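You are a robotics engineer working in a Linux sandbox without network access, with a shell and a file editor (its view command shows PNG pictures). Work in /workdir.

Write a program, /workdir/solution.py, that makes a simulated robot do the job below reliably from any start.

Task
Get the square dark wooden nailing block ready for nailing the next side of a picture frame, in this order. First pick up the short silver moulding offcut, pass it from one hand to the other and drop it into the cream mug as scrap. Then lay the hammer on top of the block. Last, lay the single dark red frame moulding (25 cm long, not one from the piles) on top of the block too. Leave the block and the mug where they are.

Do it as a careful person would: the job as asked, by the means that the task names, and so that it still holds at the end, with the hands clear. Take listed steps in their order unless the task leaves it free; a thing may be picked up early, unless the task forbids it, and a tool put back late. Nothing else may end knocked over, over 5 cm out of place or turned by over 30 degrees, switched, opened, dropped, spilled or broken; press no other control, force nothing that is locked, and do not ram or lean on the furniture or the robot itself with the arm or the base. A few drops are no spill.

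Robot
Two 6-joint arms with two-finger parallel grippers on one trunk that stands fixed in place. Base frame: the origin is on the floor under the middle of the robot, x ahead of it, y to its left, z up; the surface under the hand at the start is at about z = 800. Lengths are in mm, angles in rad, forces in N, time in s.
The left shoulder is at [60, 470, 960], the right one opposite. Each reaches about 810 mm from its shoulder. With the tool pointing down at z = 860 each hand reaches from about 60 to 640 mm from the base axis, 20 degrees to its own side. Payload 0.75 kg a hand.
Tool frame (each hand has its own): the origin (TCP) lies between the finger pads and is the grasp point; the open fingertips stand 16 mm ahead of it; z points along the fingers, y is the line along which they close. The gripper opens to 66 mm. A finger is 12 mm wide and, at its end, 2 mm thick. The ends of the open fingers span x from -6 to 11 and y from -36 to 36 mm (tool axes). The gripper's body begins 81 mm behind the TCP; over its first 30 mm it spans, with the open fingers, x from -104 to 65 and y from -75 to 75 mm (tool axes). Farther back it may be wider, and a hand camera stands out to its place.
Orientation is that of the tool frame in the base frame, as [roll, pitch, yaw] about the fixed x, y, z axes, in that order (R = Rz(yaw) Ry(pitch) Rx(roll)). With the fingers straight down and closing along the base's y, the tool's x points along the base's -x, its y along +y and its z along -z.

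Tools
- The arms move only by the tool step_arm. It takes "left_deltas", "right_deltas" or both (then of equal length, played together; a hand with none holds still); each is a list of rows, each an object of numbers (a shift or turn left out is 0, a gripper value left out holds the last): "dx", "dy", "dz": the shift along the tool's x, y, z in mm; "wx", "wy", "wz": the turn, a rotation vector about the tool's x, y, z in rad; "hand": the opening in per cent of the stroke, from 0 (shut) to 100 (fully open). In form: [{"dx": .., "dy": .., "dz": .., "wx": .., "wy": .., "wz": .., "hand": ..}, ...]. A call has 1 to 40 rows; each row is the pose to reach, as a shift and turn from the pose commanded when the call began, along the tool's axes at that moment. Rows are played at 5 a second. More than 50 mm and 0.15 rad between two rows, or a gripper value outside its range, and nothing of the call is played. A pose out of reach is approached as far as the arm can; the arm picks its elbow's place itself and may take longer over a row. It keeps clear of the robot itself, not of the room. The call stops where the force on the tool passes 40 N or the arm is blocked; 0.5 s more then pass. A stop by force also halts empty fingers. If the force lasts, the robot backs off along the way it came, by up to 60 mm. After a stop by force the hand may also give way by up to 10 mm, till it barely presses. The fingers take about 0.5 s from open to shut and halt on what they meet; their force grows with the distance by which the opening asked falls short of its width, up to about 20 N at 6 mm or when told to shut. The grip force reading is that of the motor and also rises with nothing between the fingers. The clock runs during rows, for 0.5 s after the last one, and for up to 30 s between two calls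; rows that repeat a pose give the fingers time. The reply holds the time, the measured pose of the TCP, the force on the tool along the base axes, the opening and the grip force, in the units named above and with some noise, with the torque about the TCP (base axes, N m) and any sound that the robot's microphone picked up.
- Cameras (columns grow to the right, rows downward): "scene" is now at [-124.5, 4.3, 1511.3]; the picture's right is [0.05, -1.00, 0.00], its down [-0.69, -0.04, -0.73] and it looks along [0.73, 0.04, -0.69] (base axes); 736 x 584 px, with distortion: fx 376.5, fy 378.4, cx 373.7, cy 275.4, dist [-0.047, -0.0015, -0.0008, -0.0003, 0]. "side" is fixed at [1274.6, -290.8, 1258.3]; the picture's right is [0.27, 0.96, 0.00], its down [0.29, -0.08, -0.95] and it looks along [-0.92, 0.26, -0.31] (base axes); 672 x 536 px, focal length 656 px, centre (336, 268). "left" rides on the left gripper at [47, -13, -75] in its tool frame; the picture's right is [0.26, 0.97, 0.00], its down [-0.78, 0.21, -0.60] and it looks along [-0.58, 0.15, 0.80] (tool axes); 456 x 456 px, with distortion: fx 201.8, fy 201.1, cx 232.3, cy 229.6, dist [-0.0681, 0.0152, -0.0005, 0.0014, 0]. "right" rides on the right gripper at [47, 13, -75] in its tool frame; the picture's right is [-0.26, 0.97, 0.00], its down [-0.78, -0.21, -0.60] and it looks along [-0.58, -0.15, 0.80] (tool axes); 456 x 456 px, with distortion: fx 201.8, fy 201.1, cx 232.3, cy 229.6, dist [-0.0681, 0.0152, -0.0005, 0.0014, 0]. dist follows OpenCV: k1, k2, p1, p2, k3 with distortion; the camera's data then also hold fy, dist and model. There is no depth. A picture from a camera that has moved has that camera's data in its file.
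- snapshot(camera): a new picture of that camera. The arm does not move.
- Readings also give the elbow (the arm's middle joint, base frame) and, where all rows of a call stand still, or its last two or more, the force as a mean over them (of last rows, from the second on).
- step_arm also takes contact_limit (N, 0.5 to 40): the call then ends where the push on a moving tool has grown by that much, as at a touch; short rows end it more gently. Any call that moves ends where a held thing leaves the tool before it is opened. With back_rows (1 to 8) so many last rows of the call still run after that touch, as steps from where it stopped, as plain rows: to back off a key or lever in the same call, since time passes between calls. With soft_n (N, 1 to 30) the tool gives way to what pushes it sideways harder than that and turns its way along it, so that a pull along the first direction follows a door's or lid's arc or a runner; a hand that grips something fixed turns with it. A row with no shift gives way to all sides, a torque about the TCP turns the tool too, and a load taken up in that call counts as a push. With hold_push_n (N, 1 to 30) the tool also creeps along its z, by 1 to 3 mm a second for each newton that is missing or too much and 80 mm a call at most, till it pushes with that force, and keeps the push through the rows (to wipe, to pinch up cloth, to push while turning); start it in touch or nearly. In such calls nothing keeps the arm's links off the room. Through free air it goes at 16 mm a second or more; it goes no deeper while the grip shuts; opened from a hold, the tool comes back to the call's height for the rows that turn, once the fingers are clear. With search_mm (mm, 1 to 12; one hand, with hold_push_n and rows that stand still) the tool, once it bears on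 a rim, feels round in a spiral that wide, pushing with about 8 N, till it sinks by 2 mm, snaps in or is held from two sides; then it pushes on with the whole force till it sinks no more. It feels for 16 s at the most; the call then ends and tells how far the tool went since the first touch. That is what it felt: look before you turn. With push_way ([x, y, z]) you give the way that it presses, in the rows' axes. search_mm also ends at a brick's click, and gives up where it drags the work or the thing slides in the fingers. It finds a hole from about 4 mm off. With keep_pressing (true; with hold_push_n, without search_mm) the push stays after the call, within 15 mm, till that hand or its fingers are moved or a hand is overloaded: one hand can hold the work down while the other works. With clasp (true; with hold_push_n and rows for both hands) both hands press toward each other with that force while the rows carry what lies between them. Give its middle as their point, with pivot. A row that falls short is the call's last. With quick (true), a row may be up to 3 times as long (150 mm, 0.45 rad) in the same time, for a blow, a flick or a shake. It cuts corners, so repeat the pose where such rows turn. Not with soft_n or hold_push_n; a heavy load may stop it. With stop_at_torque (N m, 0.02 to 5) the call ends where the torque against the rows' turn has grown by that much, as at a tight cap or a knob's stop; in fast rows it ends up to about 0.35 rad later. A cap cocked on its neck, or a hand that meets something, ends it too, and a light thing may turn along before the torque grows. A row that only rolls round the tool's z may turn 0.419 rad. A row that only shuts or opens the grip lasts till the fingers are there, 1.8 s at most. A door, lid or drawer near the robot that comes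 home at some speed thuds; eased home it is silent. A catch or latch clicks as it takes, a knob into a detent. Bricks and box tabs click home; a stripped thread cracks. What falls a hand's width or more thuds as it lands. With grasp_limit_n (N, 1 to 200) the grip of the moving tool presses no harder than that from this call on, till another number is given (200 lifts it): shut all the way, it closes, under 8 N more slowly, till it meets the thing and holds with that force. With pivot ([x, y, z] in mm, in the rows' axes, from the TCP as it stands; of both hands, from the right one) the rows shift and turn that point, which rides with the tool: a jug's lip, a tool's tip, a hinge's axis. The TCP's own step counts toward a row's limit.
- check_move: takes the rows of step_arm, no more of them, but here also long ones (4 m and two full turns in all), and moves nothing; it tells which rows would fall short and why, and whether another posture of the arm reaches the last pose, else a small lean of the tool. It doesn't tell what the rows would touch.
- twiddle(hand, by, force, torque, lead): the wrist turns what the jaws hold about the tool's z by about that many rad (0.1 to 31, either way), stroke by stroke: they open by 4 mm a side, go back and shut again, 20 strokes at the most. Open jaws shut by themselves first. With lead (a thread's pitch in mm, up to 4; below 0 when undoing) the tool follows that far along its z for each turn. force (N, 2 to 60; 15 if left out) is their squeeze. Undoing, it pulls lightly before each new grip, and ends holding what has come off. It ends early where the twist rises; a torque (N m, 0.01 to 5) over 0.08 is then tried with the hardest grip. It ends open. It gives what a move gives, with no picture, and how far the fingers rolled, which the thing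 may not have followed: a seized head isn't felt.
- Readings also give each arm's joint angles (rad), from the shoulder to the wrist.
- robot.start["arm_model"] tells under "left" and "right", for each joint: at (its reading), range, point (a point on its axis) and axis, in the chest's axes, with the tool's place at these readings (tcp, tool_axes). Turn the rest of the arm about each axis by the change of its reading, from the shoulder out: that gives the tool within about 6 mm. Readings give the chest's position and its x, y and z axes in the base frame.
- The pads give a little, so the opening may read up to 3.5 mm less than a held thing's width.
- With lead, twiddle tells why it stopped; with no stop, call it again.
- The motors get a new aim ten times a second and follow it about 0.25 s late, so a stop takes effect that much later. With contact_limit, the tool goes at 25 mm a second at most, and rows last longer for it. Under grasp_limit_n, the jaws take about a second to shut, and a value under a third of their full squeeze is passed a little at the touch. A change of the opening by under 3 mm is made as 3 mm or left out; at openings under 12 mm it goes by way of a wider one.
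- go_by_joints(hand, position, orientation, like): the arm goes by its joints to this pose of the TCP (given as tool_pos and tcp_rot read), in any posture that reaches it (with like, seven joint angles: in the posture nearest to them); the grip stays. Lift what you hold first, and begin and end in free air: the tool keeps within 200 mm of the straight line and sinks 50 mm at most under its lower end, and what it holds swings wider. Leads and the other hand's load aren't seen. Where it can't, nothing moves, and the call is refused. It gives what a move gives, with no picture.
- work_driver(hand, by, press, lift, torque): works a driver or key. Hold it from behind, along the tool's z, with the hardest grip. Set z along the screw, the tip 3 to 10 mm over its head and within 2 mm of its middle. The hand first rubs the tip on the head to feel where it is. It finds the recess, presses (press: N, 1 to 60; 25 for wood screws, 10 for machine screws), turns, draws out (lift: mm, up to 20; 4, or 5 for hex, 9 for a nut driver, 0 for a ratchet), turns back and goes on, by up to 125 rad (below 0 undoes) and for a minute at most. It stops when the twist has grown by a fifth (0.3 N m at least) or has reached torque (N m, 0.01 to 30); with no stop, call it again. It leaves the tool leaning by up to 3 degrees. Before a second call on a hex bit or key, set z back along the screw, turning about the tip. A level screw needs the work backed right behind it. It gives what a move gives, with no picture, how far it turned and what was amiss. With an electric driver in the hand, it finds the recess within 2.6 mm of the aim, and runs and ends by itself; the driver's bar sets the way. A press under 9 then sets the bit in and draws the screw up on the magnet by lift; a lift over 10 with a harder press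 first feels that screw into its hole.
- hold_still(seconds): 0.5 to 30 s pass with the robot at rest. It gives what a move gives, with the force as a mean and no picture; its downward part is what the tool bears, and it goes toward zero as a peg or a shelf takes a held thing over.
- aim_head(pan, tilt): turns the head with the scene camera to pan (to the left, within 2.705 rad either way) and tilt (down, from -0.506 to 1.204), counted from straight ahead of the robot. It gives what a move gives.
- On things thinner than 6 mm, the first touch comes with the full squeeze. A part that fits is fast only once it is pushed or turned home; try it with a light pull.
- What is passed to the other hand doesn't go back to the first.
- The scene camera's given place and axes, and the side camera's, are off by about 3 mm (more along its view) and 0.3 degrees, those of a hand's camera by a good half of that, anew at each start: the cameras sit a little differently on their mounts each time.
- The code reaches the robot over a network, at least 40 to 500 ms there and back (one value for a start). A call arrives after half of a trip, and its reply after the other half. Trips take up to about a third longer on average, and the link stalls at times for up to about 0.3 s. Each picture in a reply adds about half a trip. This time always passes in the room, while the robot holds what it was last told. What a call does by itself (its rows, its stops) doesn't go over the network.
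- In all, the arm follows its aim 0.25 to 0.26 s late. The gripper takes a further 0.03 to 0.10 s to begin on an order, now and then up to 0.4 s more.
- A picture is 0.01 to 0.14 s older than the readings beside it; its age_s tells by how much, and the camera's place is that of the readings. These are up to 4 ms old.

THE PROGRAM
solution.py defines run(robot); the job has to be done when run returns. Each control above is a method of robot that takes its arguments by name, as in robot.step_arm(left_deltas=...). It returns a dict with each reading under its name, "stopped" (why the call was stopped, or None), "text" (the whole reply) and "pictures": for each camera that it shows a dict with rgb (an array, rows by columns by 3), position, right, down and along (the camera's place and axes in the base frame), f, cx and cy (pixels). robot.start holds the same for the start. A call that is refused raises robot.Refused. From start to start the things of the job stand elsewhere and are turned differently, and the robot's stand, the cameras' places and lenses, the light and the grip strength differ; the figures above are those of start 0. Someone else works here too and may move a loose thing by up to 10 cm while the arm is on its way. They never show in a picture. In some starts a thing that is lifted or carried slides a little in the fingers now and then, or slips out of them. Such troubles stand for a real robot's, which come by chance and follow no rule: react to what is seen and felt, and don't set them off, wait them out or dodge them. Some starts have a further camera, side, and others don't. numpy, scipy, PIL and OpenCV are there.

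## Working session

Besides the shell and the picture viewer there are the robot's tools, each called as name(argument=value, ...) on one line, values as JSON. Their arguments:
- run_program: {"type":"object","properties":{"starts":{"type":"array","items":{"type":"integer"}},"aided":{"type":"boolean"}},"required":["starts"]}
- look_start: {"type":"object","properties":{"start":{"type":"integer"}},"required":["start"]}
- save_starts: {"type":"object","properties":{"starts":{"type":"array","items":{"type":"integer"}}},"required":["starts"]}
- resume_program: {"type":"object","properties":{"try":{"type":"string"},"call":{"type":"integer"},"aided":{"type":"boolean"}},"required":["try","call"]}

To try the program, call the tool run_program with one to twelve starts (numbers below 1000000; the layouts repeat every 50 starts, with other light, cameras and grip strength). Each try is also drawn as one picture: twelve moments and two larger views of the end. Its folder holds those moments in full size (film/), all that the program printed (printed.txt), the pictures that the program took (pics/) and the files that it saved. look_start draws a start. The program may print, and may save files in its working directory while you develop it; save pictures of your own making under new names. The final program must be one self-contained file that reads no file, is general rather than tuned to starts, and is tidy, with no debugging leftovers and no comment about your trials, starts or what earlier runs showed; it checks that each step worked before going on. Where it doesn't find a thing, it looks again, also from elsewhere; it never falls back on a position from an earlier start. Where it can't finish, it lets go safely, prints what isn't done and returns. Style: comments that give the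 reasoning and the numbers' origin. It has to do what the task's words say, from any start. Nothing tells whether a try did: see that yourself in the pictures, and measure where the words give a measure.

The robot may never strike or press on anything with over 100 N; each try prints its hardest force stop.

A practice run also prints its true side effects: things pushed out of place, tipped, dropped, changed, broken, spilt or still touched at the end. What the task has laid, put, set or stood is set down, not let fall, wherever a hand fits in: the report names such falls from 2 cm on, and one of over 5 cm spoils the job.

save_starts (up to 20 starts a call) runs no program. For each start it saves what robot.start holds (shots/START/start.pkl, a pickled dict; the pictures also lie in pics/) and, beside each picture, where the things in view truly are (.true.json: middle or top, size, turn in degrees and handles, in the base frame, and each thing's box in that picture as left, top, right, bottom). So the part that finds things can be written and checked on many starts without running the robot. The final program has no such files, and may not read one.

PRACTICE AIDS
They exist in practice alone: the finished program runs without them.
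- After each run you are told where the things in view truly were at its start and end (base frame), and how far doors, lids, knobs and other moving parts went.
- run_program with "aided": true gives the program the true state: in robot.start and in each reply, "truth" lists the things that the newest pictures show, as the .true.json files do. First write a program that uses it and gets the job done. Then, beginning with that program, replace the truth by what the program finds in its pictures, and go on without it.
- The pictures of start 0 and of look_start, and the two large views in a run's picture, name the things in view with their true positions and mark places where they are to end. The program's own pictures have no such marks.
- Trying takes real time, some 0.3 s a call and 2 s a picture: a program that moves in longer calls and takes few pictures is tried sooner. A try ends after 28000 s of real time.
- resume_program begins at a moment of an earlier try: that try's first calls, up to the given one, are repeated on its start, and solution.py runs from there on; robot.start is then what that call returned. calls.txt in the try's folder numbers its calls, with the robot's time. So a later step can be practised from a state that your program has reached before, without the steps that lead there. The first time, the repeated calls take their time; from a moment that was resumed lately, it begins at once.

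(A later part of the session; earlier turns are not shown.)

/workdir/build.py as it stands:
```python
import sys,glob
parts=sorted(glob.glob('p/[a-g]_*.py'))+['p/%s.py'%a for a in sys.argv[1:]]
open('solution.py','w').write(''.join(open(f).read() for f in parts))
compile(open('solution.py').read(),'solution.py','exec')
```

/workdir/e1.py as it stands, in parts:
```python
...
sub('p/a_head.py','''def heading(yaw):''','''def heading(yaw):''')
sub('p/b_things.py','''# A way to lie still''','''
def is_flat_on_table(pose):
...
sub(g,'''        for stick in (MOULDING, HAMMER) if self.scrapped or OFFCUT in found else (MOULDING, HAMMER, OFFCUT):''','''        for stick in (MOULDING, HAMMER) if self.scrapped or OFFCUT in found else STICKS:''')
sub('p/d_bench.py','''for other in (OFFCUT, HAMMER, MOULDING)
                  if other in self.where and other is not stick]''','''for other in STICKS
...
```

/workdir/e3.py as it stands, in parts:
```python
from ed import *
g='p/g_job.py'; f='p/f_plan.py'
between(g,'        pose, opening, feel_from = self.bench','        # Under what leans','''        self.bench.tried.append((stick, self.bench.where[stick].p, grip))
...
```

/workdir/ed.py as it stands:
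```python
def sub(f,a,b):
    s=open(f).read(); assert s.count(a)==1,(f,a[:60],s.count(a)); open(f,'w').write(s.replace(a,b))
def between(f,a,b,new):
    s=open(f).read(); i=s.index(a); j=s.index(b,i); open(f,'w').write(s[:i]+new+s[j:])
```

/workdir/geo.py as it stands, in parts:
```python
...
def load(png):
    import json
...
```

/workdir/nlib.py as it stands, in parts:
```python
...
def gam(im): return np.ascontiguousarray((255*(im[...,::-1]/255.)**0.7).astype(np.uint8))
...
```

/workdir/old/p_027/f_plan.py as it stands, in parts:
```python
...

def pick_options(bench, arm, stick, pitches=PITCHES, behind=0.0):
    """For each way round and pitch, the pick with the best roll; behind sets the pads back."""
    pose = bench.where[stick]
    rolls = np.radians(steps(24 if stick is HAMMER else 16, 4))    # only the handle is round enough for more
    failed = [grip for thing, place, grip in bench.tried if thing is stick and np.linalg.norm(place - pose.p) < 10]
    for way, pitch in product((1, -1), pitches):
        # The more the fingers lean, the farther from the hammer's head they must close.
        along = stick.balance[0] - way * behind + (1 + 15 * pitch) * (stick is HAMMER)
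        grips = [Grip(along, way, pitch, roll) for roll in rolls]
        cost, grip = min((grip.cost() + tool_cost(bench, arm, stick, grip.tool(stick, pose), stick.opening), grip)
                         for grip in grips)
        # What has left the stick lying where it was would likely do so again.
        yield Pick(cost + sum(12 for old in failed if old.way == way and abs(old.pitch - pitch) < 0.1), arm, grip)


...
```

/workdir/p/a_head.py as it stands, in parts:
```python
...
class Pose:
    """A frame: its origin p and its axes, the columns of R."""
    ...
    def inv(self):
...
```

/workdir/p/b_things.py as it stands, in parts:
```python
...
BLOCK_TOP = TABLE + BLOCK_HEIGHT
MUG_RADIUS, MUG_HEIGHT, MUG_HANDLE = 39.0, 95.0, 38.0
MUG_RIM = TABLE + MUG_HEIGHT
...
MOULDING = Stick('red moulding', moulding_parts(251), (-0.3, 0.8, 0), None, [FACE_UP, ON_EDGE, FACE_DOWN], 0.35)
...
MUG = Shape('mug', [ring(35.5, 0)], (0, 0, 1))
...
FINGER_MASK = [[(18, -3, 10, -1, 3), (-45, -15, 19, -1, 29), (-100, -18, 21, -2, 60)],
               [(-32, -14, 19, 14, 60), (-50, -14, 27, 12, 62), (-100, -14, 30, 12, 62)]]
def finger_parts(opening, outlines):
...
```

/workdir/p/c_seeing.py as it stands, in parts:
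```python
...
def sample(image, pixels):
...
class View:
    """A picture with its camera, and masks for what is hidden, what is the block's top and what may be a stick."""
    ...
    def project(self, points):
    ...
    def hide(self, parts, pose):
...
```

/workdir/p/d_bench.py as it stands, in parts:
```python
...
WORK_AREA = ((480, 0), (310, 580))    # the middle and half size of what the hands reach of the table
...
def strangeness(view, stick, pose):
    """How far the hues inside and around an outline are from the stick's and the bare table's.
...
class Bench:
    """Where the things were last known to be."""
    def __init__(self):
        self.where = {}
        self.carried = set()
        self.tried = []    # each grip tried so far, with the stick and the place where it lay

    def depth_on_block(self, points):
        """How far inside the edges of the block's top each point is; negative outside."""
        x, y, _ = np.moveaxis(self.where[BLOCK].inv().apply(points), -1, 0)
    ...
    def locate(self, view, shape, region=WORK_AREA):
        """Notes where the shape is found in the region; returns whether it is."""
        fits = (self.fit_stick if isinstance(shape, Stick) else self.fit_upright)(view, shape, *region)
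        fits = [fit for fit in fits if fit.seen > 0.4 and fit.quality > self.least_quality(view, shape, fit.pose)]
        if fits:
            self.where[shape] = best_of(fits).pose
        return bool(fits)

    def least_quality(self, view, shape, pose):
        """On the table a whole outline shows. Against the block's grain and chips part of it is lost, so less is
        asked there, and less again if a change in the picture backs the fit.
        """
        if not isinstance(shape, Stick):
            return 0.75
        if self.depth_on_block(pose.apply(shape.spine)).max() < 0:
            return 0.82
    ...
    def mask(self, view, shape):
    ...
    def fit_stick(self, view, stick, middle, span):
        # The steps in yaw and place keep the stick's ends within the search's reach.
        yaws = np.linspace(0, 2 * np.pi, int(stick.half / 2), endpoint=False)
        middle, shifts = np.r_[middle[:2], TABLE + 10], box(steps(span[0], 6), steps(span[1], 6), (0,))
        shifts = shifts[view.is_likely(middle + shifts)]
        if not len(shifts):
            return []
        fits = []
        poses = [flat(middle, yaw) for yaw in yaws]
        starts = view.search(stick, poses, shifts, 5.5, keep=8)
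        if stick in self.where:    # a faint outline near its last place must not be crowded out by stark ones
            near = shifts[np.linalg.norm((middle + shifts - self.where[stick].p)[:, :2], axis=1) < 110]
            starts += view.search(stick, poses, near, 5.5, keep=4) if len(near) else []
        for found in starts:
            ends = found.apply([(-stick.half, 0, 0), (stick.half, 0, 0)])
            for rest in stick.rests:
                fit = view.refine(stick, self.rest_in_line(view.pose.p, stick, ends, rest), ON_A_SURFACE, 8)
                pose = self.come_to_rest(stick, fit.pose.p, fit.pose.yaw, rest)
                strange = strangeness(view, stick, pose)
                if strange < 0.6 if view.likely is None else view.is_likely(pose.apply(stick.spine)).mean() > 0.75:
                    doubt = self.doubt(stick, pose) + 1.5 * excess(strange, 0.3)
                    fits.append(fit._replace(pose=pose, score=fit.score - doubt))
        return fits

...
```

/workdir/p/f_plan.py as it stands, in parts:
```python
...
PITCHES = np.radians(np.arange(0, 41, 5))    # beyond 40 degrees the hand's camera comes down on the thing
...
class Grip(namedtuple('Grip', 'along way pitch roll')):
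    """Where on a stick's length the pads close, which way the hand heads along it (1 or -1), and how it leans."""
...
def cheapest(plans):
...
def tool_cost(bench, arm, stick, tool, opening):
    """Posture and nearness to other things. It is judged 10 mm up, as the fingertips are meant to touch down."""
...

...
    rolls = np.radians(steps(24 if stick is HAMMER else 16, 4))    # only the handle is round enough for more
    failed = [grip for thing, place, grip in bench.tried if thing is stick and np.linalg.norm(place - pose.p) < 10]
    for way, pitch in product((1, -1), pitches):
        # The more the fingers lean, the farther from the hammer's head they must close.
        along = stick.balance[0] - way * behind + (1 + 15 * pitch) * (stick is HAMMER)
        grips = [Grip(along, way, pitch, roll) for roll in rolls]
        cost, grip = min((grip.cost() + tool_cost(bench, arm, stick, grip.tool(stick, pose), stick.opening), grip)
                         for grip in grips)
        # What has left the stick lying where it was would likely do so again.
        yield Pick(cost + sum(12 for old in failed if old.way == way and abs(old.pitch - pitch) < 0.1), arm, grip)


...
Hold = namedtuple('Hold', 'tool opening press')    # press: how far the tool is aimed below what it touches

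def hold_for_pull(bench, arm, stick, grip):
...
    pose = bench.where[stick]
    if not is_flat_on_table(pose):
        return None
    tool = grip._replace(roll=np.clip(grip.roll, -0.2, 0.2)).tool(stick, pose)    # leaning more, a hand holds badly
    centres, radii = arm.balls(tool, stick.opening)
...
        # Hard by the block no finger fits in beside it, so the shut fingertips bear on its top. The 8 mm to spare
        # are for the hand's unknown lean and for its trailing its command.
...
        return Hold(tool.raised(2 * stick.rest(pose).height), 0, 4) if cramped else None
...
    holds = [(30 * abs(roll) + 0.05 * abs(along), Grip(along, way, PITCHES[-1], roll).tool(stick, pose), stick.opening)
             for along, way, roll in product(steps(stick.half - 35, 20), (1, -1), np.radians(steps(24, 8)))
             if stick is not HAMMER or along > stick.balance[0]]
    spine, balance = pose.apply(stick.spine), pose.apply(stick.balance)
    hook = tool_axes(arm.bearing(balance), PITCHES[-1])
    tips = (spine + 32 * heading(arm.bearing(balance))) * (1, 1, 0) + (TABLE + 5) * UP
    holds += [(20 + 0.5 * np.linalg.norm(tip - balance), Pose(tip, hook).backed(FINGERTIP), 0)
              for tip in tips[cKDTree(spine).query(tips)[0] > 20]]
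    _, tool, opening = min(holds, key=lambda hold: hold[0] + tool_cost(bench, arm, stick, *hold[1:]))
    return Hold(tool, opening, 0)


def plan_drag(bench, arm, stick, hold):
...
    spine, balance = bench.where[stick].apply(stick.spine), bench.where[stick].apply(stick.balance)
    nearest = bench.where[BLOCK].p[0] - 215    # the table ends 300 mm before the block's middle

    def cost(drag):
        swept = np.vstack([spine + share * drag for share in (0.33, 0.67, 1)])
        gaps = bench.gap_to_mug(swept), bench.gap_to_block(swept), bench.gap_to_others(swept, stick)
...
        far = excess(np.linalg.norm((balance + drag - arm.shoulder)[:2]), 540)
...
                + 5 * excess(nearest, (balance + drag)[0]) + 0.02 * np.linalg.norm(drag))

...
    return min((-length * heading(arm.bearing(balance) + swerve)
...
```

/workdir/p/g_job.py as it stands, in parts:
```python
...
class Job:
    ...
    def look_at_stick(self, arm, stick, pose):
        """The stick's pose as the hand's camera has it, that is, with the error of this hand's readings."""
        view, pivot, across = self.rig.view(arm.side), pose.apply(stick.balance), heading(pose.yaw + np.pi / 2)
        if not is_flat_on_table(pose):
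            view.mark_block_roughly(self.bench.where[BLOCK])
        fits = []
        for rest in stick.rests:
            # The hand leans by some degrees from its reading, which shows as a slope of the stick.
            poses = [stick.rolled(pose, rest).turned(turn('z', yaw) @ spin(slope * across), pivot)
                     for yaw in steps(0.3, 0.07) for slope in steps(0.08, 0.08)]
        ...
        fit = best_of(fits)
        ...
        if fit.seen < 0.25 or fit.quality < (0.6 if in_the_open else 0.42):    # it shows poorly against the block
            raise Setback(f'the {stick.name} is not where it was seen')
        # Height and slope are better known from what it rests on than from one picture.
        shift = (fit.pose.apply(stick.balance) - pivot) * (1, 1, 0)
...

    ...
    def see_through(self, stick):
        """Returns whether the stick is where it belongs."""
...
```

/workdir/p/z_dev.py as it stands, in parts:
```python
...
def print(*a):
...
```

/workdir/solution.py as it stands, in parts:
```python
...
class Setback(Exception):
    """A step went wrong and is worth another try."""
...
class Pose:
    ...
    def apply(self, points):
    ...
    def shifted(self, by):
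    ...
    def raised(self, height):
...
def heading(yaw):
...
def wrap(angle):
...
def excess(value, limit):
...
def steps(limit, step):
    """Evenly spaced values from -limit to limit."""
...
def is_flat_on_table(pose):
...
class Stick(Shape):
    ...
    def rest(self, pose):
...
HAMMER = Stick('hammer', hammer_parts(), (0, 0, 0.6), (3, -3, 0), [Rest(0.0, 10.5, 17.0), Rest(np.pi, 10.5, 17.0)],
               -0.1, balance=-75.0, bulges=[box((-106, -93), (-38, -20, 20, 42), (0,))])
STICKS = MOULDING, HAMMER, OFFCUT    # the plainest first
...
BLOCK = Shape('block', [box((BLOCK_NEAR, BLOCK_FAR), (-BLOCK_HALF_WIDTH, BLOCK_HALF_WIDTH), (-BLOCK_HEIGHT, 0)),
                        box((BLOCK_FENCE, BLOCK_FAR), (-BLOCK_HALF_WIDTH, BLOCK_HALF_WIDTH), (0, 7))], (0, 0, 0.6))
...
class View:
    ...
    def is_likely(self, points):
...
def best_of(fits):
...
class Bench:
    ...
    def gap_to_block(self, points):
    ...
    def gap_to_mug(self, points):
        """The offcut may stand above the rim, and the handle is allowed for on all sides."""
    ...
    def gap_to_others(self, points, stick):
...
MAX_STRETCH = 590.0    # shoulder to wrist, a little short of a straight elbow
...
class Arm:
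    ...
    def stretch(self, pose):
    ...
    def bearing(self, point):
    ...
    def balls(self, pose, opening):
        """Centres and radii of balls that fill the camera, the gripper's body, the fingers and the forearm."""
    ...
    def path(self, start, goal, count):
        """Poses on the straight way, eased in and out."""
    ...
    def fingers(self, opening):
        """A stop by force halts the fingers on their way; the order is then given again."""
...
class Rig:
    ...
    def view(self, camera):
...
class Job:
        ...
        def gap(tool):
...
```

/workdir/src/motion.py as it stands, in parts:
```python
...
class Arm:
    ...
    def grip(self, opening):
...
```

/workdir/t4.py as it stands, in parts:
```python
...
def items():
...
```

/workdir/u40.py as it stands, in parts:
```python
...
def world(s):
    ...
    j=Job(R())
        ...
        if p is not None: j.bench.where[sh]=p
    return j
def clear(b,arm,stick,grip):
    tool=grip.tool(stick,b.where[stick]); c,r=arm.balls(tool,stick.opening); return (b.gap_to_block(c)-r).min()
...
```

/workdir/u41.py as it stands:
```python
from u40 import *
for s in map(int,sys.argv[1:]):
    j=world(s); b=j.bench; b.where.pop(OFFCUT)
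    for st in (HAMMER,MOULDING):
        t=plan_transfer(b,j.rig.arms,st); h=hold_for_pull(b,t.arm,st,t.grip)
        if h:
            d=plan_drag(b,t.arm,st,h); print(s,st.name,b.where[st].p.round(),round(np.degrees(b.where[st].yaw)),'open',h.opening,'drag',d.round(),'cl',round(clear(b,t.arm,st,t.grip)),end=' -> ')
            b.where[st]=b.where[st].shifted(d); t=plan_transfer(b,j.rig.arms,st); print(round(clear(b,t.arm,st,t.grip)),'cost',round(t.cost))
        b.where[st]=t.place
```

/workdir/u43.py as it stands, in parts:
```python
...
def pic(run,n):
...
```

```bash
cd /workdir && cp -r p old/p_027 && grep -n "pick_options" p/*.py u4*.py && python - <<'E'
from ed import *
f='p/f_plan.py'
sub(f,'''def pick_options(bench, arm, stick, pitches=PITCHES, behind=0.0):
    """For each way round and pitch, the pick with the best roll; behind sets the pads back."""
    pose = bench.where[stick]
''','''def pick_options(bench, arm, stick, pitches=PITCHES, behind=0.0, shift=0.0):
    """For each way round and pitch, the pick with the best roll; behind sets the pads back, shift moves the stick."""
    pose = bench.where[stick].shifted(shift)
''')
between(f,'def hold_for_pull(','    spine, balance = pose.apply(stick.spine), pose.apply(stick.balance)\n    hook','''def hold_for_pull(bench, arm, stick, grip):
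    """How to take hold of a stick that has to be drawn over the table first; None if the grip will do as it is."""
    pose = bench.where[stick]
    if not is_flat_on_table(pose):
        return None
    tool = grip._replace(roll=np.clip(grip.roll, -0.2, 0.2)).tool(stick, pose)    # leaning more, a hand holds badly
    centres, radii = arm.balls(tool, stick.opening)
    if arm.stretch(tool) < MAX_STRETCH and (bench.gap_to_mug(centres) > radii - 5).all():    # the mug is drawn too big
        # Hard by the block no finger fits in beside it, so the shut fingertips bear on its top. The 8 mm to spare
        # are for the hand's unknown lean and for its trailing its command.
        cramped = (bench.gap_to_block(centres) < radii + 8).any()
        return Hold(tool.raised(2 * stick.rest(pose).height), 0, 4) if cramped else None
    # Far out or hard by the mug, it is gripped wherever that can be done, or else hooked with shut fingers. A hook
    # needs room beside the stick, and far from its balance it would only turn it.
    holds = [(30 * abs(roll) + 0.05 * abs(along), Grip(along, way, PITCHES[-1], roll).tool(stick, pose), stick.opening)
             for along, way, roll in product(steps(stick.half - 35, 20), (1, -1), np.radians(steps(24, 8)))
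             if stick is not HAMMER or along > stick.balance[0]]
''')
between(f,'def plan_drag(','\n\n\n' ,'''def plan_drag(bench, arm, stick, hold):
    """A short shift that takes the stick past the other things to where it is easily picked, even at full lean."""
    spine, balance = bench.where[stick].apply(stick.spine), bench.where[stick].apply(stick.balance)
    nearest = bench.where[BLOCK].p[0] - 215    # the table ends 300 mm before the block's middle

    def cost(drag):
        swept = np.vstack([spine + share * drag for share in (0.33, 0.67, 1)])
        gaps = bench.gap_to_mug(swept), bench.gap_to_block(swept), bench.gap_to_others(swept, stick)
        hand = max(tool_cost(bench, arm, stick, hold.tool.shifted(share * drag), hold.opening) for share in (0.5, 1))
        pick = cheapest(pick_options(bench, arm, stick, PITCHES[-1:], shift=drag)).cost
        far = excess(np.linalg.norm((balance + drag - arm.shoulder)[:2]), 540)
        return (hand + 0.5 * pick + 0.3 * far + sum(2 * excess(30, gap.min()) for gap in gaps)
                + 5 * excess(nearest, (balance + drag)[0]) + 0.02 * np.linalg.norm(drag))

    # Shut fingers can only draw it toward the shoulder; gripped, it can also go sideways.
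    return min((-length * heading(arm.bearing(balance) + swerve)
                for swerve, length in product(steps(1.3 if hold.opening else 0.6, 0.3), (70, 100, 130, 160))), key=cost)''')
E
python build.py; awk 'length>120' solution.py; python u43.py; python u41.py 30 22 21 32 3 15 37 5; python u44.py
```

```text
p/f_plan.py:60:def pick_options(bench, arm, stick, pitches=PITCHES, behind=0.0):
p/f_plan.py:118:        for pick_cost, _, grip in pick_options(bench, arm, stick):
p/g_job.py:294:            OFFCUT, lambda: cheapest(pick_options(self.bench, arm, OFFCUT, pitches, GIVER_BEHIND)))
u40.py:22:    giver=j.rig.arms[0]; p=cheapest(pick_options(b,giver,OFFCUT,PITCHES,GIVER_BEHIND)); out='%2d blk %s off %3.0f'%(s,b.where[BLOCK].p[:2],clear(b,giver,OFFCUT,p.grip))
077_scene True [ 684. -229.  810.] -29 mug [ 453. -191.  895.] right cost 91 way 1 [35. -4.] stretch 582 mugclear (9, 0) None
091_scene True [ 668. -160.  810.] -33 mug [ 453. -191.  895.] right cost 140 way 1 [15. 16.] stretch 581 mugclear (-2, 3) (46.0, array([  32., -157.,   -0.]))
112_scene True [ 618. -260.  810.] -30 mug [ 453. -191.  895.] right cost 179 way 1 [40.  0.] stretch 496 mugclear (-30, 4) (46.0, array([  15., -159.,   -0.]))
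128_scene True [ 623. -264.  810.] -30 mug [ 450. -195.  895.] right cost 179 way 1 [40.  0.] stretch 497 mugclear (-29, 4) (46.0, array([  13., -159.,   -0.]))
154_scene True [ 623. -265.  810.] -30 mug [ 447. -198.  895.] right cost 179 way 1 [40.  0.] stretch 497 mugclear (-27, 4) (46.0, array([  13., -159.,   -0.]))
30 red moulding [370. 155. 809.] -87 open 0 drag [-62.  33.  -0.] cl 4 -> 64 cost 18
22 red moulding [472. 197. 809.] -8 open 0 drag [-44.  54.  -0.] cl 6 -> 49 cost 19
3 hammer [ 650. -239.  810.] -78 open 46.0 drag [-92. -92.  -0.] cl 76 -> 127 cost 28
15 hammer [ 650. -170.  810.] -84 open 46.0 drag [-103. -122.   -0.] cl 96 -> 124 cost 48
5 [ 554. -211.] 25 r cost 123 mc 0 
37 [ 653. -193.] -31 r cost 32 mc 25  pull(o46 mc25/52 st568 d[  27. -158.])
25 cases; negative 0 time 28.88339924812317
```

```bash
cd /workdir && cat > u42.py <<'E'
from u40 import *
r=json.load(open('runs/027_start137/pics/077_scene.json'))
from PIL import Image
r['rgb']=np.array(Image.open('runs/027_start137/pics/077_scene.png').convert('RGB')); v=View(r)
g=np.stack(np.meshgrid(522+np.arange(500,-340,-2.),100+np.arange(800,-800,-2.),[800],indexing='ij'),-1)[:,:,0].astype(float)
im=gam(np.nan_to_num(np.clip(np.exp(sample(v.log,v.project(g)))-10,0,255)))
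for x in range(-300,500,100): cv2.line(im,(0,(500-x)//2),(800,(500-x)//2),(0,0,255),1); cv2.putText(im,str(x),(2,(500-x)//2-2),0,0.4,(0,0,255),1)
for y in range(-700,800,100): cv2.line(im,((800-y)//2,0),((800-y)//2,420),(255,0,0),1); cv2.putText(im,str(y),((800-y)//2+2,415),0,0.4,(255,255,0),1)
cv2.imwrite('v/m.png',im)
E
python u42.py
```

```text
(no output)
```

View /workdir/v/m.png

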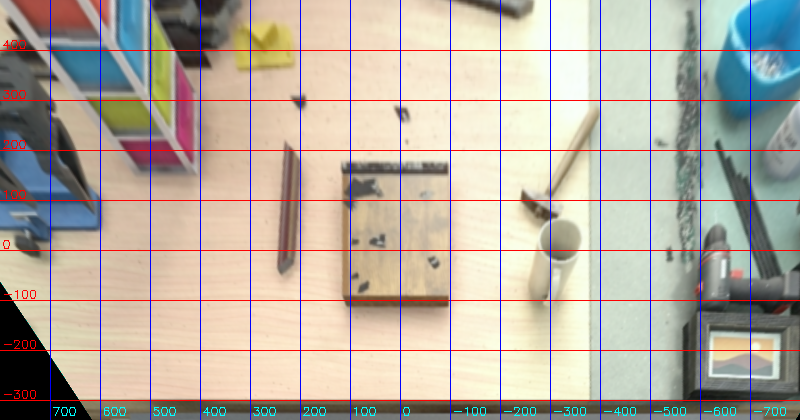

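```bash
cd /workdir && python - <<'E'
from ed import *
f='p/f_plan.py'
sub('p/b_things.py',"MUG_RADIUS, MUG_HEIGHT, MUG_HANDLE =","TABLE_EDGE, CLUTTER_RIGHT, CLUTTER_LEFT = -300.0, -540.0, 410.0    # the free table's bounds, from the block's middle\nMUG_RADIUS, MUG_HEIGHT, MUG_HANDLE =")
between(f,'def plan_drag(','    # Shut fingers can only' ,'''def plan_drag(bench, arm, stick, hold):
    """A short shift that takes the stick past the other things to where it is easily picked, even at full lean."""
    spine, balance = bench.where[stick].apply(stick.spine), bench.where[stick].apply(stick.balance)

    def cost(drag):
        swept = np.vstack([spine + share * drag for share in (0.33, 0.67, 1)])
        x, y, _ = (spine + drag - bench.where[BLOCK].p).T
        gaps = (bench.gap_to_mug(swept), bench.gap_to_block(swept), bench.gap_to_others(swept, stick),
                x.mean() - TABLE_EDGE - 55, y - CLUTTER_RIGHT, CLUTTER_LEFT - y)    # from the edge, a hand's width
        hand = max(tool_cost(bench, arm, stick, hold.tool.shifted(share * drag), hold.opening) for share in (0.5, 1))
        pick = cheapest(pick_options(bench, arm, stick, PITCHES[-1:], shift=drag)).cost
        far = excess(np.linalg.norm((balance + drag - arm.shoulder)[:2]), 540)
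        return (hand + 0.5 * pick + 0.3 * far + 0.02 * np.linalg.norm(drag)
                + sum(2 * excess(30, gap.min()) for gap in gaps))

''')
sub(f,"""    if arm.stretch(tool) < MAX_STRETCH and (bench.gap_to_mug(centres) > radii - 5).all():    # the mug is drawn too big
""","""    clear_of_mug = (bench.gap_to_mug(centres) > radii - 5).all()    # its model is generous by that much
    if arm.stretch(tool) < MAX_STRETCH and clear_of_mug:
""")
E
python build.py; awk 'length>120' solution.py; python u43.py; python u41.py 30 22 3 15; python u44.py; cat p/zz_faults.py | head -50; cat bf.py
```

```text
077_scene True [ 684. -229.  810.] -29 mug [ 453. -191.  895.] right cost 91 way 1 [35. -4.] stretch 582 mugclear (9, 0) None
091_scene True [ 668. -160.  810.] -33 mug [ 453. -191.  895.] right cost 140 way 1 [15. 16.] stretch 581 mugclear (-2, 3) (46.0, array([  32., -157.,   -0.]))
112_scene True [ 618. -260.  810.] -30 mug [ 453. -191.  895.] right cost 179 way 1 [40.  0.] stretch 496 mugclear (-30, 4) (46.0, array([-34., -61.,  -0.]))
128_scene True [ 623. -264.  810.] -30 mug [ 450. -195.  895.] right cost 179 way 1 [40.  0.] stretch 497 mugclear (-29, 4) (46.0, array([-35., -61.,  -0.]))
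154_scene True [ 623. -265.  810.] -30 mug [ 447. -198.  895.] right cost 179 way 1 [40.  0.] stretch 497 mugclear (-27, 4) (46.0, array([-35., -61.,  -0.]))
30 red moulding [370. 155. 809.] -87 open 0 drag [-62.  33.  -0.] cl 4 -> 64 cost 18
22 red moulding [472. 197. 809.] -8 open 0 drag [-44.  54.  -0.] cl 6 -> 49 cost 19
3 hammer [ 650. -239.  810.] -78 open 46.0 drag [-92. -92.  -0.] cl 76 -> 127 cost 28
15 hammer [ 650. -170.  810.] -84 open 46.0 drag [-103. -122.   -0.] cl 96 -> 124 cost 48
5 [ 554. -211.] 25 r cost 123 mc 0 
37 [ 653. -193.] -31 r cost 32 mc 25  pull(o46 mc25/52 st568 d[  27. -158.])
25 cases; negative 0 time 28.592553853988647

# ---------------------------------------------------------------- dev only: staged mishaps
FAULTS = set(); _run2 = run
def run(robot):
    m = next(t for t in robot.start['truth'] if t['name'] == 'mug')['centre']; table = FAULTSET
    FAULTS.update(table[min(table, key=lambda k: abs(k[0] - m[0]) + abs(k[1] - m[1]))].split(',')); _run2(robot)
def once(name):
    if name in FAULTS:
        FAULTS.discard(name); print('FAULT', name); return True
def fumble(arm):
    arm.rig.robot.step_arm(**{arm.side + '_deltas': [{'hand': 100}] * 5 + [{'hand': 0}] * 4})
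_drop = Job.drop_into_mug
def drop(j, arm):
    if once('setdown'): raise Setback('staged')
    if once('offcut'): fumble(arm)
    _drop(j, arm)
Job.drop_into_mug = drop
_mug = Job.look_at_mug
def mug(j, arm):
    if once('overmug'): fumble(arm)
    if once('rim'):
        arm.move(arm.pose.shifted((-30, 25, 0))); fumble(arm)
    return _mug(j, arm)
Job.look_at_mug = mug
_carry = Job.carry
def carry(j, arm, goal):
    k = arm.load.name[:3]
    if arm.load is not OFFCUT and once('edge_' + k):
        path = arm.path(arm.pose, goal, 60)
        stop = next(p for p in path if j.bench.depth_on_block((p @ arm.held).apply(arm.load.balance)) > -22)
        _carry(j, arm, stop); fumble(arm)
    if arm.load is MOULDING and once('side_red'):
        here = j.bench.where[BLOCK].inv() @ goal @ arm.held
        stop = j.bench.where[BLOCK] @ flat([-15, 126, 2], np.pi * (np.cos(here.yaw) < 0)) @ arm.held.inv()
        _carry(j, arm, stop.raised(30)); arm.settle(stop.raised(20)); arm.move(stop.raised(8), 8)
        arm.rig.robot.step_arm(**{arm.side + '_deltas': [{'hand': 60}] * 5 + [{'hand': 0}] * 4})
    _carry(j, arm, goal)
    if arm.load is not OFFCUT and once('block_' + k): fumble(arm)
Job.carry = carry
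_locate = Bench.locate
def locate(b, view, shape, *a):
    if once('miss_' + shape.name[:3]) or once('miss2_' + shape.name[:3]) or once('miss3_' + shape.name[:3]): return False
    return _locate(b, view, shape, *a)
Bench.locate = locate
_hold = hold_for_pull
def hold_for_pull(bench, arm, stick, grip):
    global MAX_STRETCH
    if once('pull_' + stick.name[:3]):
        real = arm.stretch; calls = []
        def fake(pose):
# bf.py START:flag,flag ... : dev build with staged faults per layout
import sys,os
from tr import truth
t={tuple(truth(int(a.split(':')[0])%50)['mug']['centre'][:2]):a.split(':')[1] for a in sys.argv[1:]}
os.system('python build.py z_dev zz_faults'); s=open('solution.py').read(); open('solution.py','w').write(s.replace('FAULTSET',repr(t))); print(t)
```

```bash
cd /workdir && python - <<'E'
import pickle
st=pickle.load(open('shots/37/start.pkl','rb'))
import numpy as np
def plain(o):
    if isinstance(o,dict): return {k:plain(v) for k,v in o.items()}
    if isinstance(o,(list,tuple,np.ndarray)): return [plain(v) for v in o]
    return o.item() if isinstance(o,np.generic) else o
open('p/z_resume.py','w').write('''

MODEL = %r
def run(robot):
    robot.start.setdefault('arm_model', MODEL)
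    r = robot.hold_still(seconds=0.5)
    for k, v in r.items(): robot.start.setdefault(k, v)
    Job.mug_has_changed = lambda j, v: True
    pull = Job.pull_closer
    def p(j, arm, stick, hold):
        print('pull from', j.bench.where[stick].p.round(), plan_drag(j.bench, arm, stick, hold).round(), hold.opening); pull(j, arm, stick, hold)
    Job.pull_closer = p
    pick = Job.pick
    def q(j, arm, stick, grip):
        c, r = arm.balls(grip.tool(stick, j.bench.where[stick]), 46)
        print('pick at', j.bench.where[stick].p.round(), np.degrees(grip[2:]).round(), 'mug gap', round((j.bench.gap_to_mug(c) - r).min())); pick(j, arm, stick, grip)
    Job.pick = q
    job = Job(robot); job.rig.reading = r
    print(job.see_through(HAMMER))
''' % plain(st['arm_model']))
E
python build.py z_resume
```

```text
(no output)
```

resume_program(try="027_start137", call=70)

```text
start 137: the program ran to its end; ended at 256 s after 66 calls; force stops 0; side effects: none; picture: runs/028_start137/film.png
truly, at the start (base frame, mm): silver moulding offcut middle [373.0, 480.0, 809.0], turned 126.0 degrees; mug middle [433.0, -196.0, 847.0], turned 175.0 degrees; hammer middle [686.0, -232.0, 810.0], turned -29.0 degrees; nailing block top [522.0, 100.0, 830.0], turned -91.0 degrees; twenty-five centimetre red frame moulding middle [593.0, 311.0, 809.0], turned 177.0 degrees; nailing block middle [530.0, 100.0, 818.0], turned -90.0 degrees
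truly, at the end (base frame, mm): silver moulding offcut middle [442.0, -192.0, 838.0], turned -33.0 degrees; mug middle [433.0, -196.0, 847.0], turned 175.0 degrees; hammer middle [530.0, 79.0, 844.0], turned 14.0 degrees; nailing block top [522.0, 100.0, 830.0], turned -91.0 degrees; twenty-five centimetre red frame moulding middle [593.0, 311.0, 809.0], turned 177.0 degrees; drill speed switch middle [423.0, -487.0, 826.0], slid to 0.0 (shut 0.0, open 10.0); charcoal picture frame middle [294.0, -574.0, 827.0], turned -92.0 degrees; cordless drill middle [423.0, -560.0, 825.0], turned -3.0 degrees; black picture frame middle [292.0, -572.0, 809.0], turned -90.0 degrees; drill trigger middle [448.0, -557.0, 825.0], slid to -0.0 (shut 0.0, open 8.0); drill clutch ring middle [487.0, -518.0, 825.0], turned to -0.0 degrees (shut 0.0, open 288.0); rear battery catch middle [386.0, -649.0, 826.0], turned to -0.0 degrees (shut 0.0, open 10.0); drill battery middle [414.0, -649.0, 825.0], turned -3.0 degrees; drill chuck middle [520.0, -520.0, 824.0], turned to -0.0 degrees (shut 0.0, open 360.0); front battery catch middle [442.0, -652.0, 825.0], turned to -0.0 degrees (shut 0.0, open 10.0); bronze water bottle middle [555.0, -742.0, 919.0], turned -90.0 degrees
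truly, parts that move: drill speed switch slides from 0 (shut) to 10 (open) mm: 0 at the start, 0 to 0 on the way, 0 at the end; drill trigger slides from 0 (shut) to 8 (open) mm: -0 at the start, -0 to -0 on the way, -0 at the end; drill clutch ring turns from 0 (shut) to 288 (open) degrees: -0 at the start, -0 to -0 on the way, -0 at the end; rear battery catch turns from 0 (shut) to 10 (open) degrees: -0 at the start, -0 to -0 on the way, -0 at the end; drill chuck turns from 0 (shut) to 360 (open) degrees: -0 at the start, -0 to -0 on the way, -0 at the end; front battery catch turns from 0 (shut) to 10 (open) degrees: -0 at the start, -0 to -0 on the way, -0 at the end; front clamp screw turns from 0 (shut) to 1440 (open) degrees: 0 at the start, 0 to 0 on the way, 0 at the end; red mini drawer slides from 0 (shut) to 88 (open) mm: 0 at the start, 0 to 0 on the way, 0 at the end
pull from [ 668. -160.  810.] [  32. -157.   -0.] 46.0
pick at [ 699. -293.  810.] [40.  0.] mug gap 20
True
```

resume_program(try="027_start137", call=87)

```text
start 137: the program ran to its end; ended at 442 s after 101 calls; force stops 0; side effects: none; picture: runs/029_start137/film.png
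truly, at the start (base frame, mm): silver moulding offcut middle [373.0, 480.0, 809.0], turned 126.0 degrees; mug middle [433.0, -196.0, 847.0], turned 175.0 degrees; hammer middle [686.0, -232.0, 810.0], turned -29.0 degrees; nailing block top [522.0, 100.0, 830.0], turned -91.0 degrees; twenty-five centimetre red frame moulding middle [593.0, 311.0, 809.0], turned 177.0 degrees; nailing block middle [530.0, 100.0, 818.0], turned -90.0 degrees
truly, at the end (base frame, mm): silver moulding offcut middle [442.0, -192.0, 838.0], turned -33.0 degrees; mug middle [433.0, -196.0, 847.0], turned 175.0 degrees; hammer middle [623.0, -267.0, 811.0], turned -30.0 degrees; nailing block top [522.0, 100.0, 830.0], turned -91.0 degrees; twenty-five centimetre red frame moulding middle [593.0, 311.0, 809.0], turned 177.0 degrees; drill speed switch middle [423.0, -487.0, 826.0], slid to 0.0 (shut 0.0, open 10.0); charcoal picture frame middle [294.0, -574.0, 827.0], turned -92.0 degrees; cordless drill middle [423.0, -560.0, 825.0], turned -3.0 degrees; black picture frame middle [292.0, -572.0, 809.0], turned -90.0 degrees; drill trigger middle [448.0, -557.0, 825.0], slid to -0.0 (shut 0.0, open 8.0); drill clutch ring middle [487.0, -518.0, 825.0], turned to -0.0 degrees (shut 0.0, open 288.0); rear battery catch middle [386.0, -649.0, 826.0], turned to -0.0 degrees (shut 0.0, open 10.0); drill battery middle [414.0, -649.0, 825.0], turned -3.0 degrees; drill chuck middle [520.0, -520.0, 824.0], turned to -0.0 degrees (shut 0.0, open 360.0); front battery catch middle [442.0, -652.0, 825.0], turned to -0.0 degrees (shut 0.0, open 10.0); bronze water bottle middle [555.0, -742.0, 919.0], turned -90.0 degrees
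truly, parts that move: drill speed switch slides from 0 (shut) to 10 (open) mm: 0 at the start, 0 to 0 on the way, 0 at the end; drill clutch ring turns from 0 (shut) to 288 (open) degrees: -0 at the start, -0 to -0 on the way, -0 at the end; rear battery catch turns from 0 (shut) to 10 (open) degrees: -0 at the start, -0 to -0 on the way, -0 at the end; drill chuck turns from 0 (shut) to 360 (open) degrees: -0 at the start, -0 to -0 on the way, -0 at the end; front battery catch turns from 0 (shut) to 10 (open) degrees: -0 at the start, -0 to -0 on the way, -0 at the end; red mini drawer slides from 0 (shut) to 88 (open) mm: 0 at the start, 0 to 0 on the way, 0 at the end; drill trigger slides from 0 (shut) to 8 (open) mm: -0 at the start, -0 to -0 on the way, -0 at the end
pick at [207. 444. 810.] [30.  0.] mug gap 546
Setback: the hammer is not where it was seen.
pick at [207. 444. 810.] [5. 0.] mug gap 577
Setback: the hammer is not where it was seen.
pick at [207. 443. 810.] [20.  0.] mug gap 578
Setback: the hammer is not where it was seen.
pick at [207. 444. 810.] [40.  4.] mug gap 509
Setback: the hammer is not where it was seen.
pick at [207. 444. 810.] [30.  0.] mug gap 545
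Setback: the hammer is not where it was seen.
pick at [207. 444. 810.] [15. -4.] mug gap 593
Setback: the hammer is not where it was seen.
pick at [207. 444. 810.] [5. 0.] mug gap 577
Setback: the hammer is not where it was seen.
pick at [207. 444. 810.] [20.  0.] mug gap 579
Setback: the hammer is not where it was seen.
False
```

```bash
cd /workdir && python build.py && ls runs/029_start137/pics/*scene.png | tail -12 | xargs -n1 basename | tr '\n' ' '; cat > u45.py <<'E'
from u43 import *
run=sys.argv[1]
for n in sys.argv[2:]:
    b=Bench(); v=View(pic(run,n))
    for sh in (BLOCK,MUG,MOULDING): b.locate(v,sh); b.mask(v,sh)
    fits=sorted(b.fit_stick(v,HAMMER,*WORK_AREA),key=lambda f:-f.score)
    for f in fits[:6]: print(n,f.pose.p.round(),round(np.degrees(f.pose.yaw)),'q%.2f seen%.2f score%.2f strange%.2f'%(f.quality,f.seen,f.score,strangeness(v,HAMMER,f.pose)))
    print(b.locate(v,HAMMER),b.where.get(HAMMER) and b.where[HAMMER].p.round())
E
python u45.py 027_start137 112_scene 149_scene; python u45.py 029_start137 $(ls runs/029_start137/pics/*scene.png | tail -1 | xargs basename | sed s/.png//)
```

```text
177_scene.png 180_scene.png 182_scene.png 192_scene.png 195_scene.png 197_scene.png 203_scene.png 206_scene.png 208_scene.png 214_scene.png 217_scene.png 219_scene.png 112_scene [203.  13. 810.] -89 q0.73 seen1.00 score0.71 strange0.43
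112_scene [203. -49. 810.] -89 q0.71 seen1.00 score0.67 strange0.44
112_scene [203.  12. 810.] -89 q0.70 seen1.00 score0.66 strange0.42
112_scene [203. -91. 810.] -89 q0.71 seen1.00 score0.66 strange0.45
112_scene [203. -49. 810.] -89 q0.71 seen1.00 score0.64 strange0.43
112_scene [ 205. -109.  810.] 91 q0.67 seen1.00 score0.63 strange0.45
False None
149_scene [203. -54. 810.] -89 q0.71 seen1.00 score0.66 strange0.45
149_scene [203. -90. 810.] -89 q0.71 seen1.00 score0.66 strange0.45
149_scene [203. -56. 810.] -89 q0.71 seen1.00 score0.64 strange0.44
149_scene [ 203. -120.  810.] -89 q0.70 seen1.00 score0.63 strange0.46
149_scene [203. -90. 810.] -89 q0.70 seen1.00 score0.60 strange0.46
149_scene [ 203. -119.  810.] -89 q0.70 seen1.00 score0.60 strange0.46
False None
219_scene [205. -61. 810.] -89 q0.72 seen1.00 score0.69 strange0.44
219_scene [ 206. -120.  810.] 90 q0.72 seen1.00 score0.69 strange0.45
219_scene [ 206. -189.  810.] 90 q0.75 seen1.00 score0.67 strange0.48
219_scene [207. 444. 810.] -90 q0.84 seen0.76 score0.67 strange0.49
219_scene [205. -61. 810.] -89 q0.72 seen1.00 score0.66 strange0.43
219_scene [ 205. -143.  810.] -89 q0.70 seen1.00 score0.66 strange0.45
True [207. 444. 810.]
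```

```bash
cd /workdir && python - <<'E'
from ed import *
f='p/d_bench.py'
sub(f,"""        self.tried = []    # each grip tried so far, with the stick and the place where it lay
""","""        self.tried = []    # each grip tried so far, with the stick and the place where it lay
        self.missed = []    # each stick and place where a hand has looked for it in vain
        self.landmark = None    # the block's first place, from which the table's bounds count
""")
sub(f,"""        fits = [fit for fit in fits if fit.seen > 0.4 and fit.quality > self.least_quality(view, shape, fit.pose)]
        if fits:
            self.where[shape] = best_of(fits).pose
        return bool(fits)
""","""        fits = [fit for fit in fits if fit.seen > 0.4 and fit.quality > self.least_quality(view, shape, fit.pose)
                and not self.is_ruled_out(shape, fit.pose)]
        if fits:
            self.where[shape] = best_of(fits).pose
            if shape is BLOCK and self.landmark is None:
                self.landmark = self.where[BLOCK].p
        return bool(fits)

    def is_ruled_out(self, shape, pose):
        \"\"\"One close look may fail in poor light; after three, the outline there is something else's.\"\"\"
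        return sum(thing is shape and np.linalg.norm(place - pose.p) < 15 for thing, place in self.missed) >= 3
""")
sub(f,"""        shifts = shifts[view.is_likely(middle + shifts)]
""","""        on_table = (middle + shifts - self.landmark)[:, 0] > TABLE_EDGE + 5    # the edge itself looks like a stick
        shifts = shifts[on_table & view.is_likely(middle + shifts)]
""")
sub('p/f_plan.py',"(spine + drag - bench.where[BLOCK].p).T","(spine + drag - bench.landmark).T")
sub('p/g_job.py',"""            raise Setback(f'the {stick.name} is not where it was seen')
""","""            self.bench.missed.append((stick, self.bench.where[stick].p))
            raise Setback(f'the {stick.name} is not where it was seen')
""")
sub('u40.py',"    return j\ndef clear","    j.bench.landmark=j.bench.where[BLOCK].p\n    return j\ndef clear")
E
python build.py; awk 'length>120' solution.py; python u45.py 027_start137 112_scene 149_scene | cut -c1-90 | awk 'NR%7<3'; python u45.py 029_start137 219_scene | head -3
cat > u46.py <<'E'
# first survey on every logged first picture against the truth
from u43 import *
import os
worst={}; n=0
for d in sorted(glob.glob('runs/'+sys.argv[1])):
    run=d[5:]; s=int(run.split('start')[1])%50
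    if not os.path.exists(d+'/pics/004_scene.png'): continue
    tb=world(s).bench; b=Bench(); v=View(pic(run,'004_scene')); out=''; n+=1
    for sh in (BLOCK,MUG,*STICKS):
        if not b.locate(v,sh): out+=' MISS '+sh.name; continue
        b.mask(v,sh); e=np.linalg.norm((b.where[sh].p-tb.where[sh].p)[:2]); worst[sh.name]=max(worst.get(sh.name,0),round(e))
        if e>15 or isinstance(sh,Stick) and np.cos(b.where[sh].yaw-tb.where[sh].yaw)<0.98: out+=' OFF %s %.0f %.0f'%(sh.name,e,np.degrees(wrap(b.where[sh].yaw-tb.where[sh].yaw)))
    if out: print(run,out)
print(n,worst)
E
(python u46.py '02[45]*' > v/a.txt &  python u46.py '02[67]*' > v/b.txt; wait); cat v/a.txt v/b.txt
```

```text
112_scene [ 305. -283.  810.] -1 q0.61 seen1.00 score0.64 strange0.37
112_scene [ 305. -284.  810.] -1 q0.60 seen1.00 score0.59 strange0.37
False None
149_scene [ 615. -273.  810.] -30 q0.74 seen0.48 score0.74 strange0.21
149_scene [ 615. -273.  810.] -30 q0.75 seen0.47 score0.70 strange0.23
False None
219_scene [ 624. -266.  810.] -30 q0.93 seen0.47 score0.84 strange0.19
219_scene [ 624. -265.  810.] -30 q0.92 seen0.46 score0.80 strange0.19
219_scene [ 305. -285.  810.] -1 q0.62 seen1.00 score0.68 strange0.36
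024_start117  OFF hammer 21 -0
24 {'block': 11, 'mug': 12, 'red moulding': 14, 'hammer': 21, 'silver offcut': 12}
21 {'block': 10, 'mug': 11, 'red moulding': 12, 'hammer': 14, 'silver offcut': 9}
```

```bash
cd /workdir && cp -r p old/p_029
python build.py z_resume
```

```text
(no output)
```

resume_program(try="027_start137", call=87)

```text
start 137: the program ran to its end; ended at 709 s after 207 calls; force stops 0; side effects: none; picture: runs/030_start137/film.png
truly, at the start (base frame, mm): silver moulding offcut middle [373.0, 480.0, 809.0], turned 126.0 degrees; mug middle [433.0, -196.0, 847.0], turned 175.0 degrees; hammer middle [686.0, -232.0, 810.0], turned -29.0 degrees; nailing block top [522.0, 100.0, 830.0], turned -91.0 degrees; twenty-five centimetre red frame moulding middle [593.0, 311.0, 809.0], turned 177.0 degrees; nailing block middle [530.0, 100.0, 818.0], turned -90.0 degrees
truly, at the end (base frame, mm): silver moulding offcut middle [442.0, -192.0, 838.0], turned -33.0 degrees; mug middle [433.0, -196.0, 847.0], turned 175.0 degrees; hammer middle [623.0, -267.0, 811.0], turned -30.0 degrees; nailing block top [524.0, 105.0, 830.0], turned -91.0 degrees; twenty-five centimetre red frame moulding middle [593.0, 311.0, 809.0], turned 177.0 degrees; drill speed switch middle [423.0, -487.0, 826.0], slid to 0.0 (shut 0.0, open 10.0); charcoal picture frame middle [294.0, -574.0, 827.0], turned -92.0 degrees; cordless drill middle [423.0, -560.0, 825.0], turned -3.0 degrees; black picture frame middle [292.0, -572.0, 809.0], turned -90.0 degrees; drill trigger middle [448.0, -557.0, 825.0], slid to -0.0 (shut 0.0, open 8.0); drill clutch ring middle [487.0, -518.0, 825.0], turned to -0.0 degrees (shut 0.0, open 288.0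); rear battery catch middle [386.0, -649.0, 826.0], turned to -0.0 degrees (shut 0.0, open 10.0); drill chuck middle [520.0, -520.0, 824.0], turned to -0.0 degrees (shut 0.0, open 360.0); drill battery middle [414.0, -649.0, 825.0], turned -3.0 degrees; front battery catch middle [442.0, -652.0, 825.0], turned to -0.0 degrees (shut 0.0, open 10.0); black spacer strip middle [566.0, -620.0, 803.0], turned -161.0 degrees
truly, parts that move: drill speed switch slides from 0 (shut) to 10 (open) mm: 0 at the start, 0 to 0 on the way, 0 at the end; drill trigger slides from 0 (shut) to 8 (open) mm: -0 at the start, -0 to -0 on the way, -0 at the end; drill clutch ring turns from 0 (shut) to 288 (open) degrees: -0 at the start, -0 to -0 on the way, -0 at the end; rear battery catch turns from 0 (shut) to 10 (open) degrees: -0 at the start, -0 to -0 on the way, -0 at the end; drill chuck turns from 0 (shut) to 360 (open) degrees: -0 at the start, -0 to -0 on the way, -0 at the end; front battery catch turns from 0 (shut) to 10 (open) degrees: -0 at the start, -0 to -0 on the way, -0 at the end; red mini drawer slides from 0 (shut) to 88 (open) mm: 0 at the start, 0 to 0 on the way, 0 at the end; blue mini drawer slides from 0 (shut) to 88 (open) mm: -0 at the start, -0 to -0 on the way, -0 at the end
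pick at [536. 202. 837.] [30.  0.] mug gap 228
Setback: the fingers did not close on the hammer as planned.
pick at [ 357. -461.  810.] [40.  4.] mug gap 94
Setback: the hammer is not where it was seen.
pick at [ 354. -461.  810.] [40.  4.] mug gap 93
Setback: the hammer is not where it was seen.
pick at [547. 204. 837.] [30.  0.] mug gap 233
Setback: the hammer is not where it was seen.
pick at [ 356. -460.  810.] [ 40. -12.] mug gap 96
Setback: the hammer is not where it was seen.
pick at [ 330. -460.  810.] [40.  4.] mug gap 88
Setback: the hammer is not where it was seen.
pick at [ 329. -460.  810.] [40.  4.] mug gap 88
Setback: the hammer is not where it was seen.
pick at [548. 204. 837.] [40.  0.] mug gap 225
Setback: the fingers did not close on the hammer as planned.
False
```

```bash
cd /workdir && python build.py; ls runs/030_start137/pics/*.png | xargs -n1 basename | sed 's/.png//' | tr '\n' ' ' | cut -d' ' -f22-; cat runs/030_start137/pics/$(ls runs/030_start137/pics | grep right.json | tail -1) | tr -d ' \n' | cut -c1-400
```

```text
187_left 189_left 192_right 196_right 201_scene 204_scene 206_scene 208_left 210_left 212_left 216_left 218_left 220_left 224_scene 227_scene 229_scene 231_left 233_left 235_left 237_right 241_right 244_scene 247_scene 249_scene 251_left 253_left 255_left 257_right 262_right 266_scene 269_scene 271_scene 273_left 275_left 277_left 279_right 284_right 288_scene 291_scene 293_scene 295_left 297_left 299_left 302_left 304_left 306_left 319_scene 322_scene 324_scene 326_left 328_left 330_left 332_right 
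{"position":[253.8,-239.7,1094.5],"right":[0.2592,0.9658,-0.0053],"down":[0.776,-0.205,0.5964],"along":[0.5749,-0.1588,-0.8027],"f":201.8,"cx":232.3,"cy":229.6,"fy":201.1,"dist":[-0.0681,0.0152,-0.0005,0.0014,0],"model":"radial","age_s":0.046}
```

```bash
cd /workdir && ls runs/030_start137/pics/*.png | xargs -n1 basename | sed 's/.png//' | tr '\n' ' ' | cut -d' ' -f1-22; cat > u47.py <<'E'
from u43 import *
def handview(run,n):
    p=pic(run,n); v=View(p); side=n.split('_')[1]
    if side=='scene': return v,WORK_AREA
    sg=1 if side=='right' else -1
    R=np.array([[-.26*sg,.97,0],[-.78,-.21*sg,-.6],[-.58,-.15*sg,.8]]).T; u,_,vt=np.linalg.svd(R)
    tool=v.pose@Pose([47,13*sg,-75],u@vt).inv(); v.hide(finger_parts(66,FINGER_MASK),tool)
    return v,(tool.p+(40,0,0),(160,280))
if __name__=='__main__':
  run=sys.argv[1]
  for n in sys.argv[3:]:
    b=Bench(); v0=View(pic(run,sys.argv[2]))
    for sh in (BLOCK,MUG,MOULDING): b.locate(v0,sh); b.mask(v0,sh)
    v,reg=handview(run,n)
    for sh in (BLOCK,MUG,MOULDING): b.mask(v,sh)
    fits=sorted([f for f in b.fit_stick(v,HAMMER,*reg) if f.seen>.3],key=lambda f:-f.score); last=None; k=0
    for f in fits:
        if k<2 and (last is None or np.linalg.norm(last-f.pose.p)>30):
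            print(n,np.round(reg[0]),f.pose.p.round(),round(np.degrees(f.pose.yaw)),'q%.2f seen%.2f score%.2f strange%.2f'%(f.quality,f.seen,f.score,strangeness(v,HAMMER,f.pose))); k+=1; last=f.pose.p
E
python u47.py 030_start137 201_scene 201_scene 204_scene 206_scene 208_left 210_left 212_left 237_right 192_right
```

```text
116_scene 120_scene 122_scene 124_left 127_left 129_left 133_left 135_left 140_left 155_scene 158_scene 160_scene 162_left 164_left 167_left 169_right 174_right 178_scene 181_scene 183_scene 185_left 187_left
201_scene [480   0] [ 623. -264.  810.] -30 q0.92 seen0.47 score0.84 strange0.22
201_scene [480   0] [ 305. -283.  810.] -1 q0.63 seen1.00 score0.64 strange0.39
204_scene [480   0] [ 615. -274.  810.] -30 q0.72 seen0.45 score0.72 strange0.24
204_scene [480   0] [ 301. -282.  810.] -1 q0.62 seen1.00 score0.66 strange0.37
206_scene [480   0] [ 624. -266.  810.] -30 q0.95 seen0.48 score0.86 strange0.20
206_scene [480   0] [ 306. -285.  810.] -1 q0.64 seen1.00 score0.68 strange0.37
208_left [ 335.  252. 1021.] [411. -11. 810.] 107 q0.43 seen0.32 score0.57 strange0.14
208_left [ 335.  252. 1021.] [490. 304. 810.] 174 q0.37 seen0.71 score0.31 strange0.19
210_left [ 460.  247. 1020.] [405.  66. 829.] 88 q0.84 seen0.34 score0.44 strange0.00
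210_left [ 460.  247. 1020.] [590. 294. 810.] 176 q0.63 seen0.57 score0.43 strange0.35
212_left [ 580.  249. 1019.] [574. 293. 810.] 175 q0.55 seen0.59 score0.44 strange0.29
212_left [ 580.  249. 1019.] [541. 204. 837.] 179 q0.75 seen0.43 score0.44 strange0.00
237_right [ 340. -253. 1019.] [ 356. -461.  810.] 177 q0.90 seen0.53 score0.66 strange0.44
237_right [ 340. -253. 1019.] [ 386. -465.  810.] 174 q0.84 seen0.46 score0.63 strange0.41
192_right [ 338. -254. 1019.] [ 354. -461.  810.] 177 q0.87 seen0.54 score0.66 strange0.43
192_right [ 338. -254. 1019.] [ 270. -455.  810.] -3 q0.63 seen0.91 score0.45 strange0.51
```

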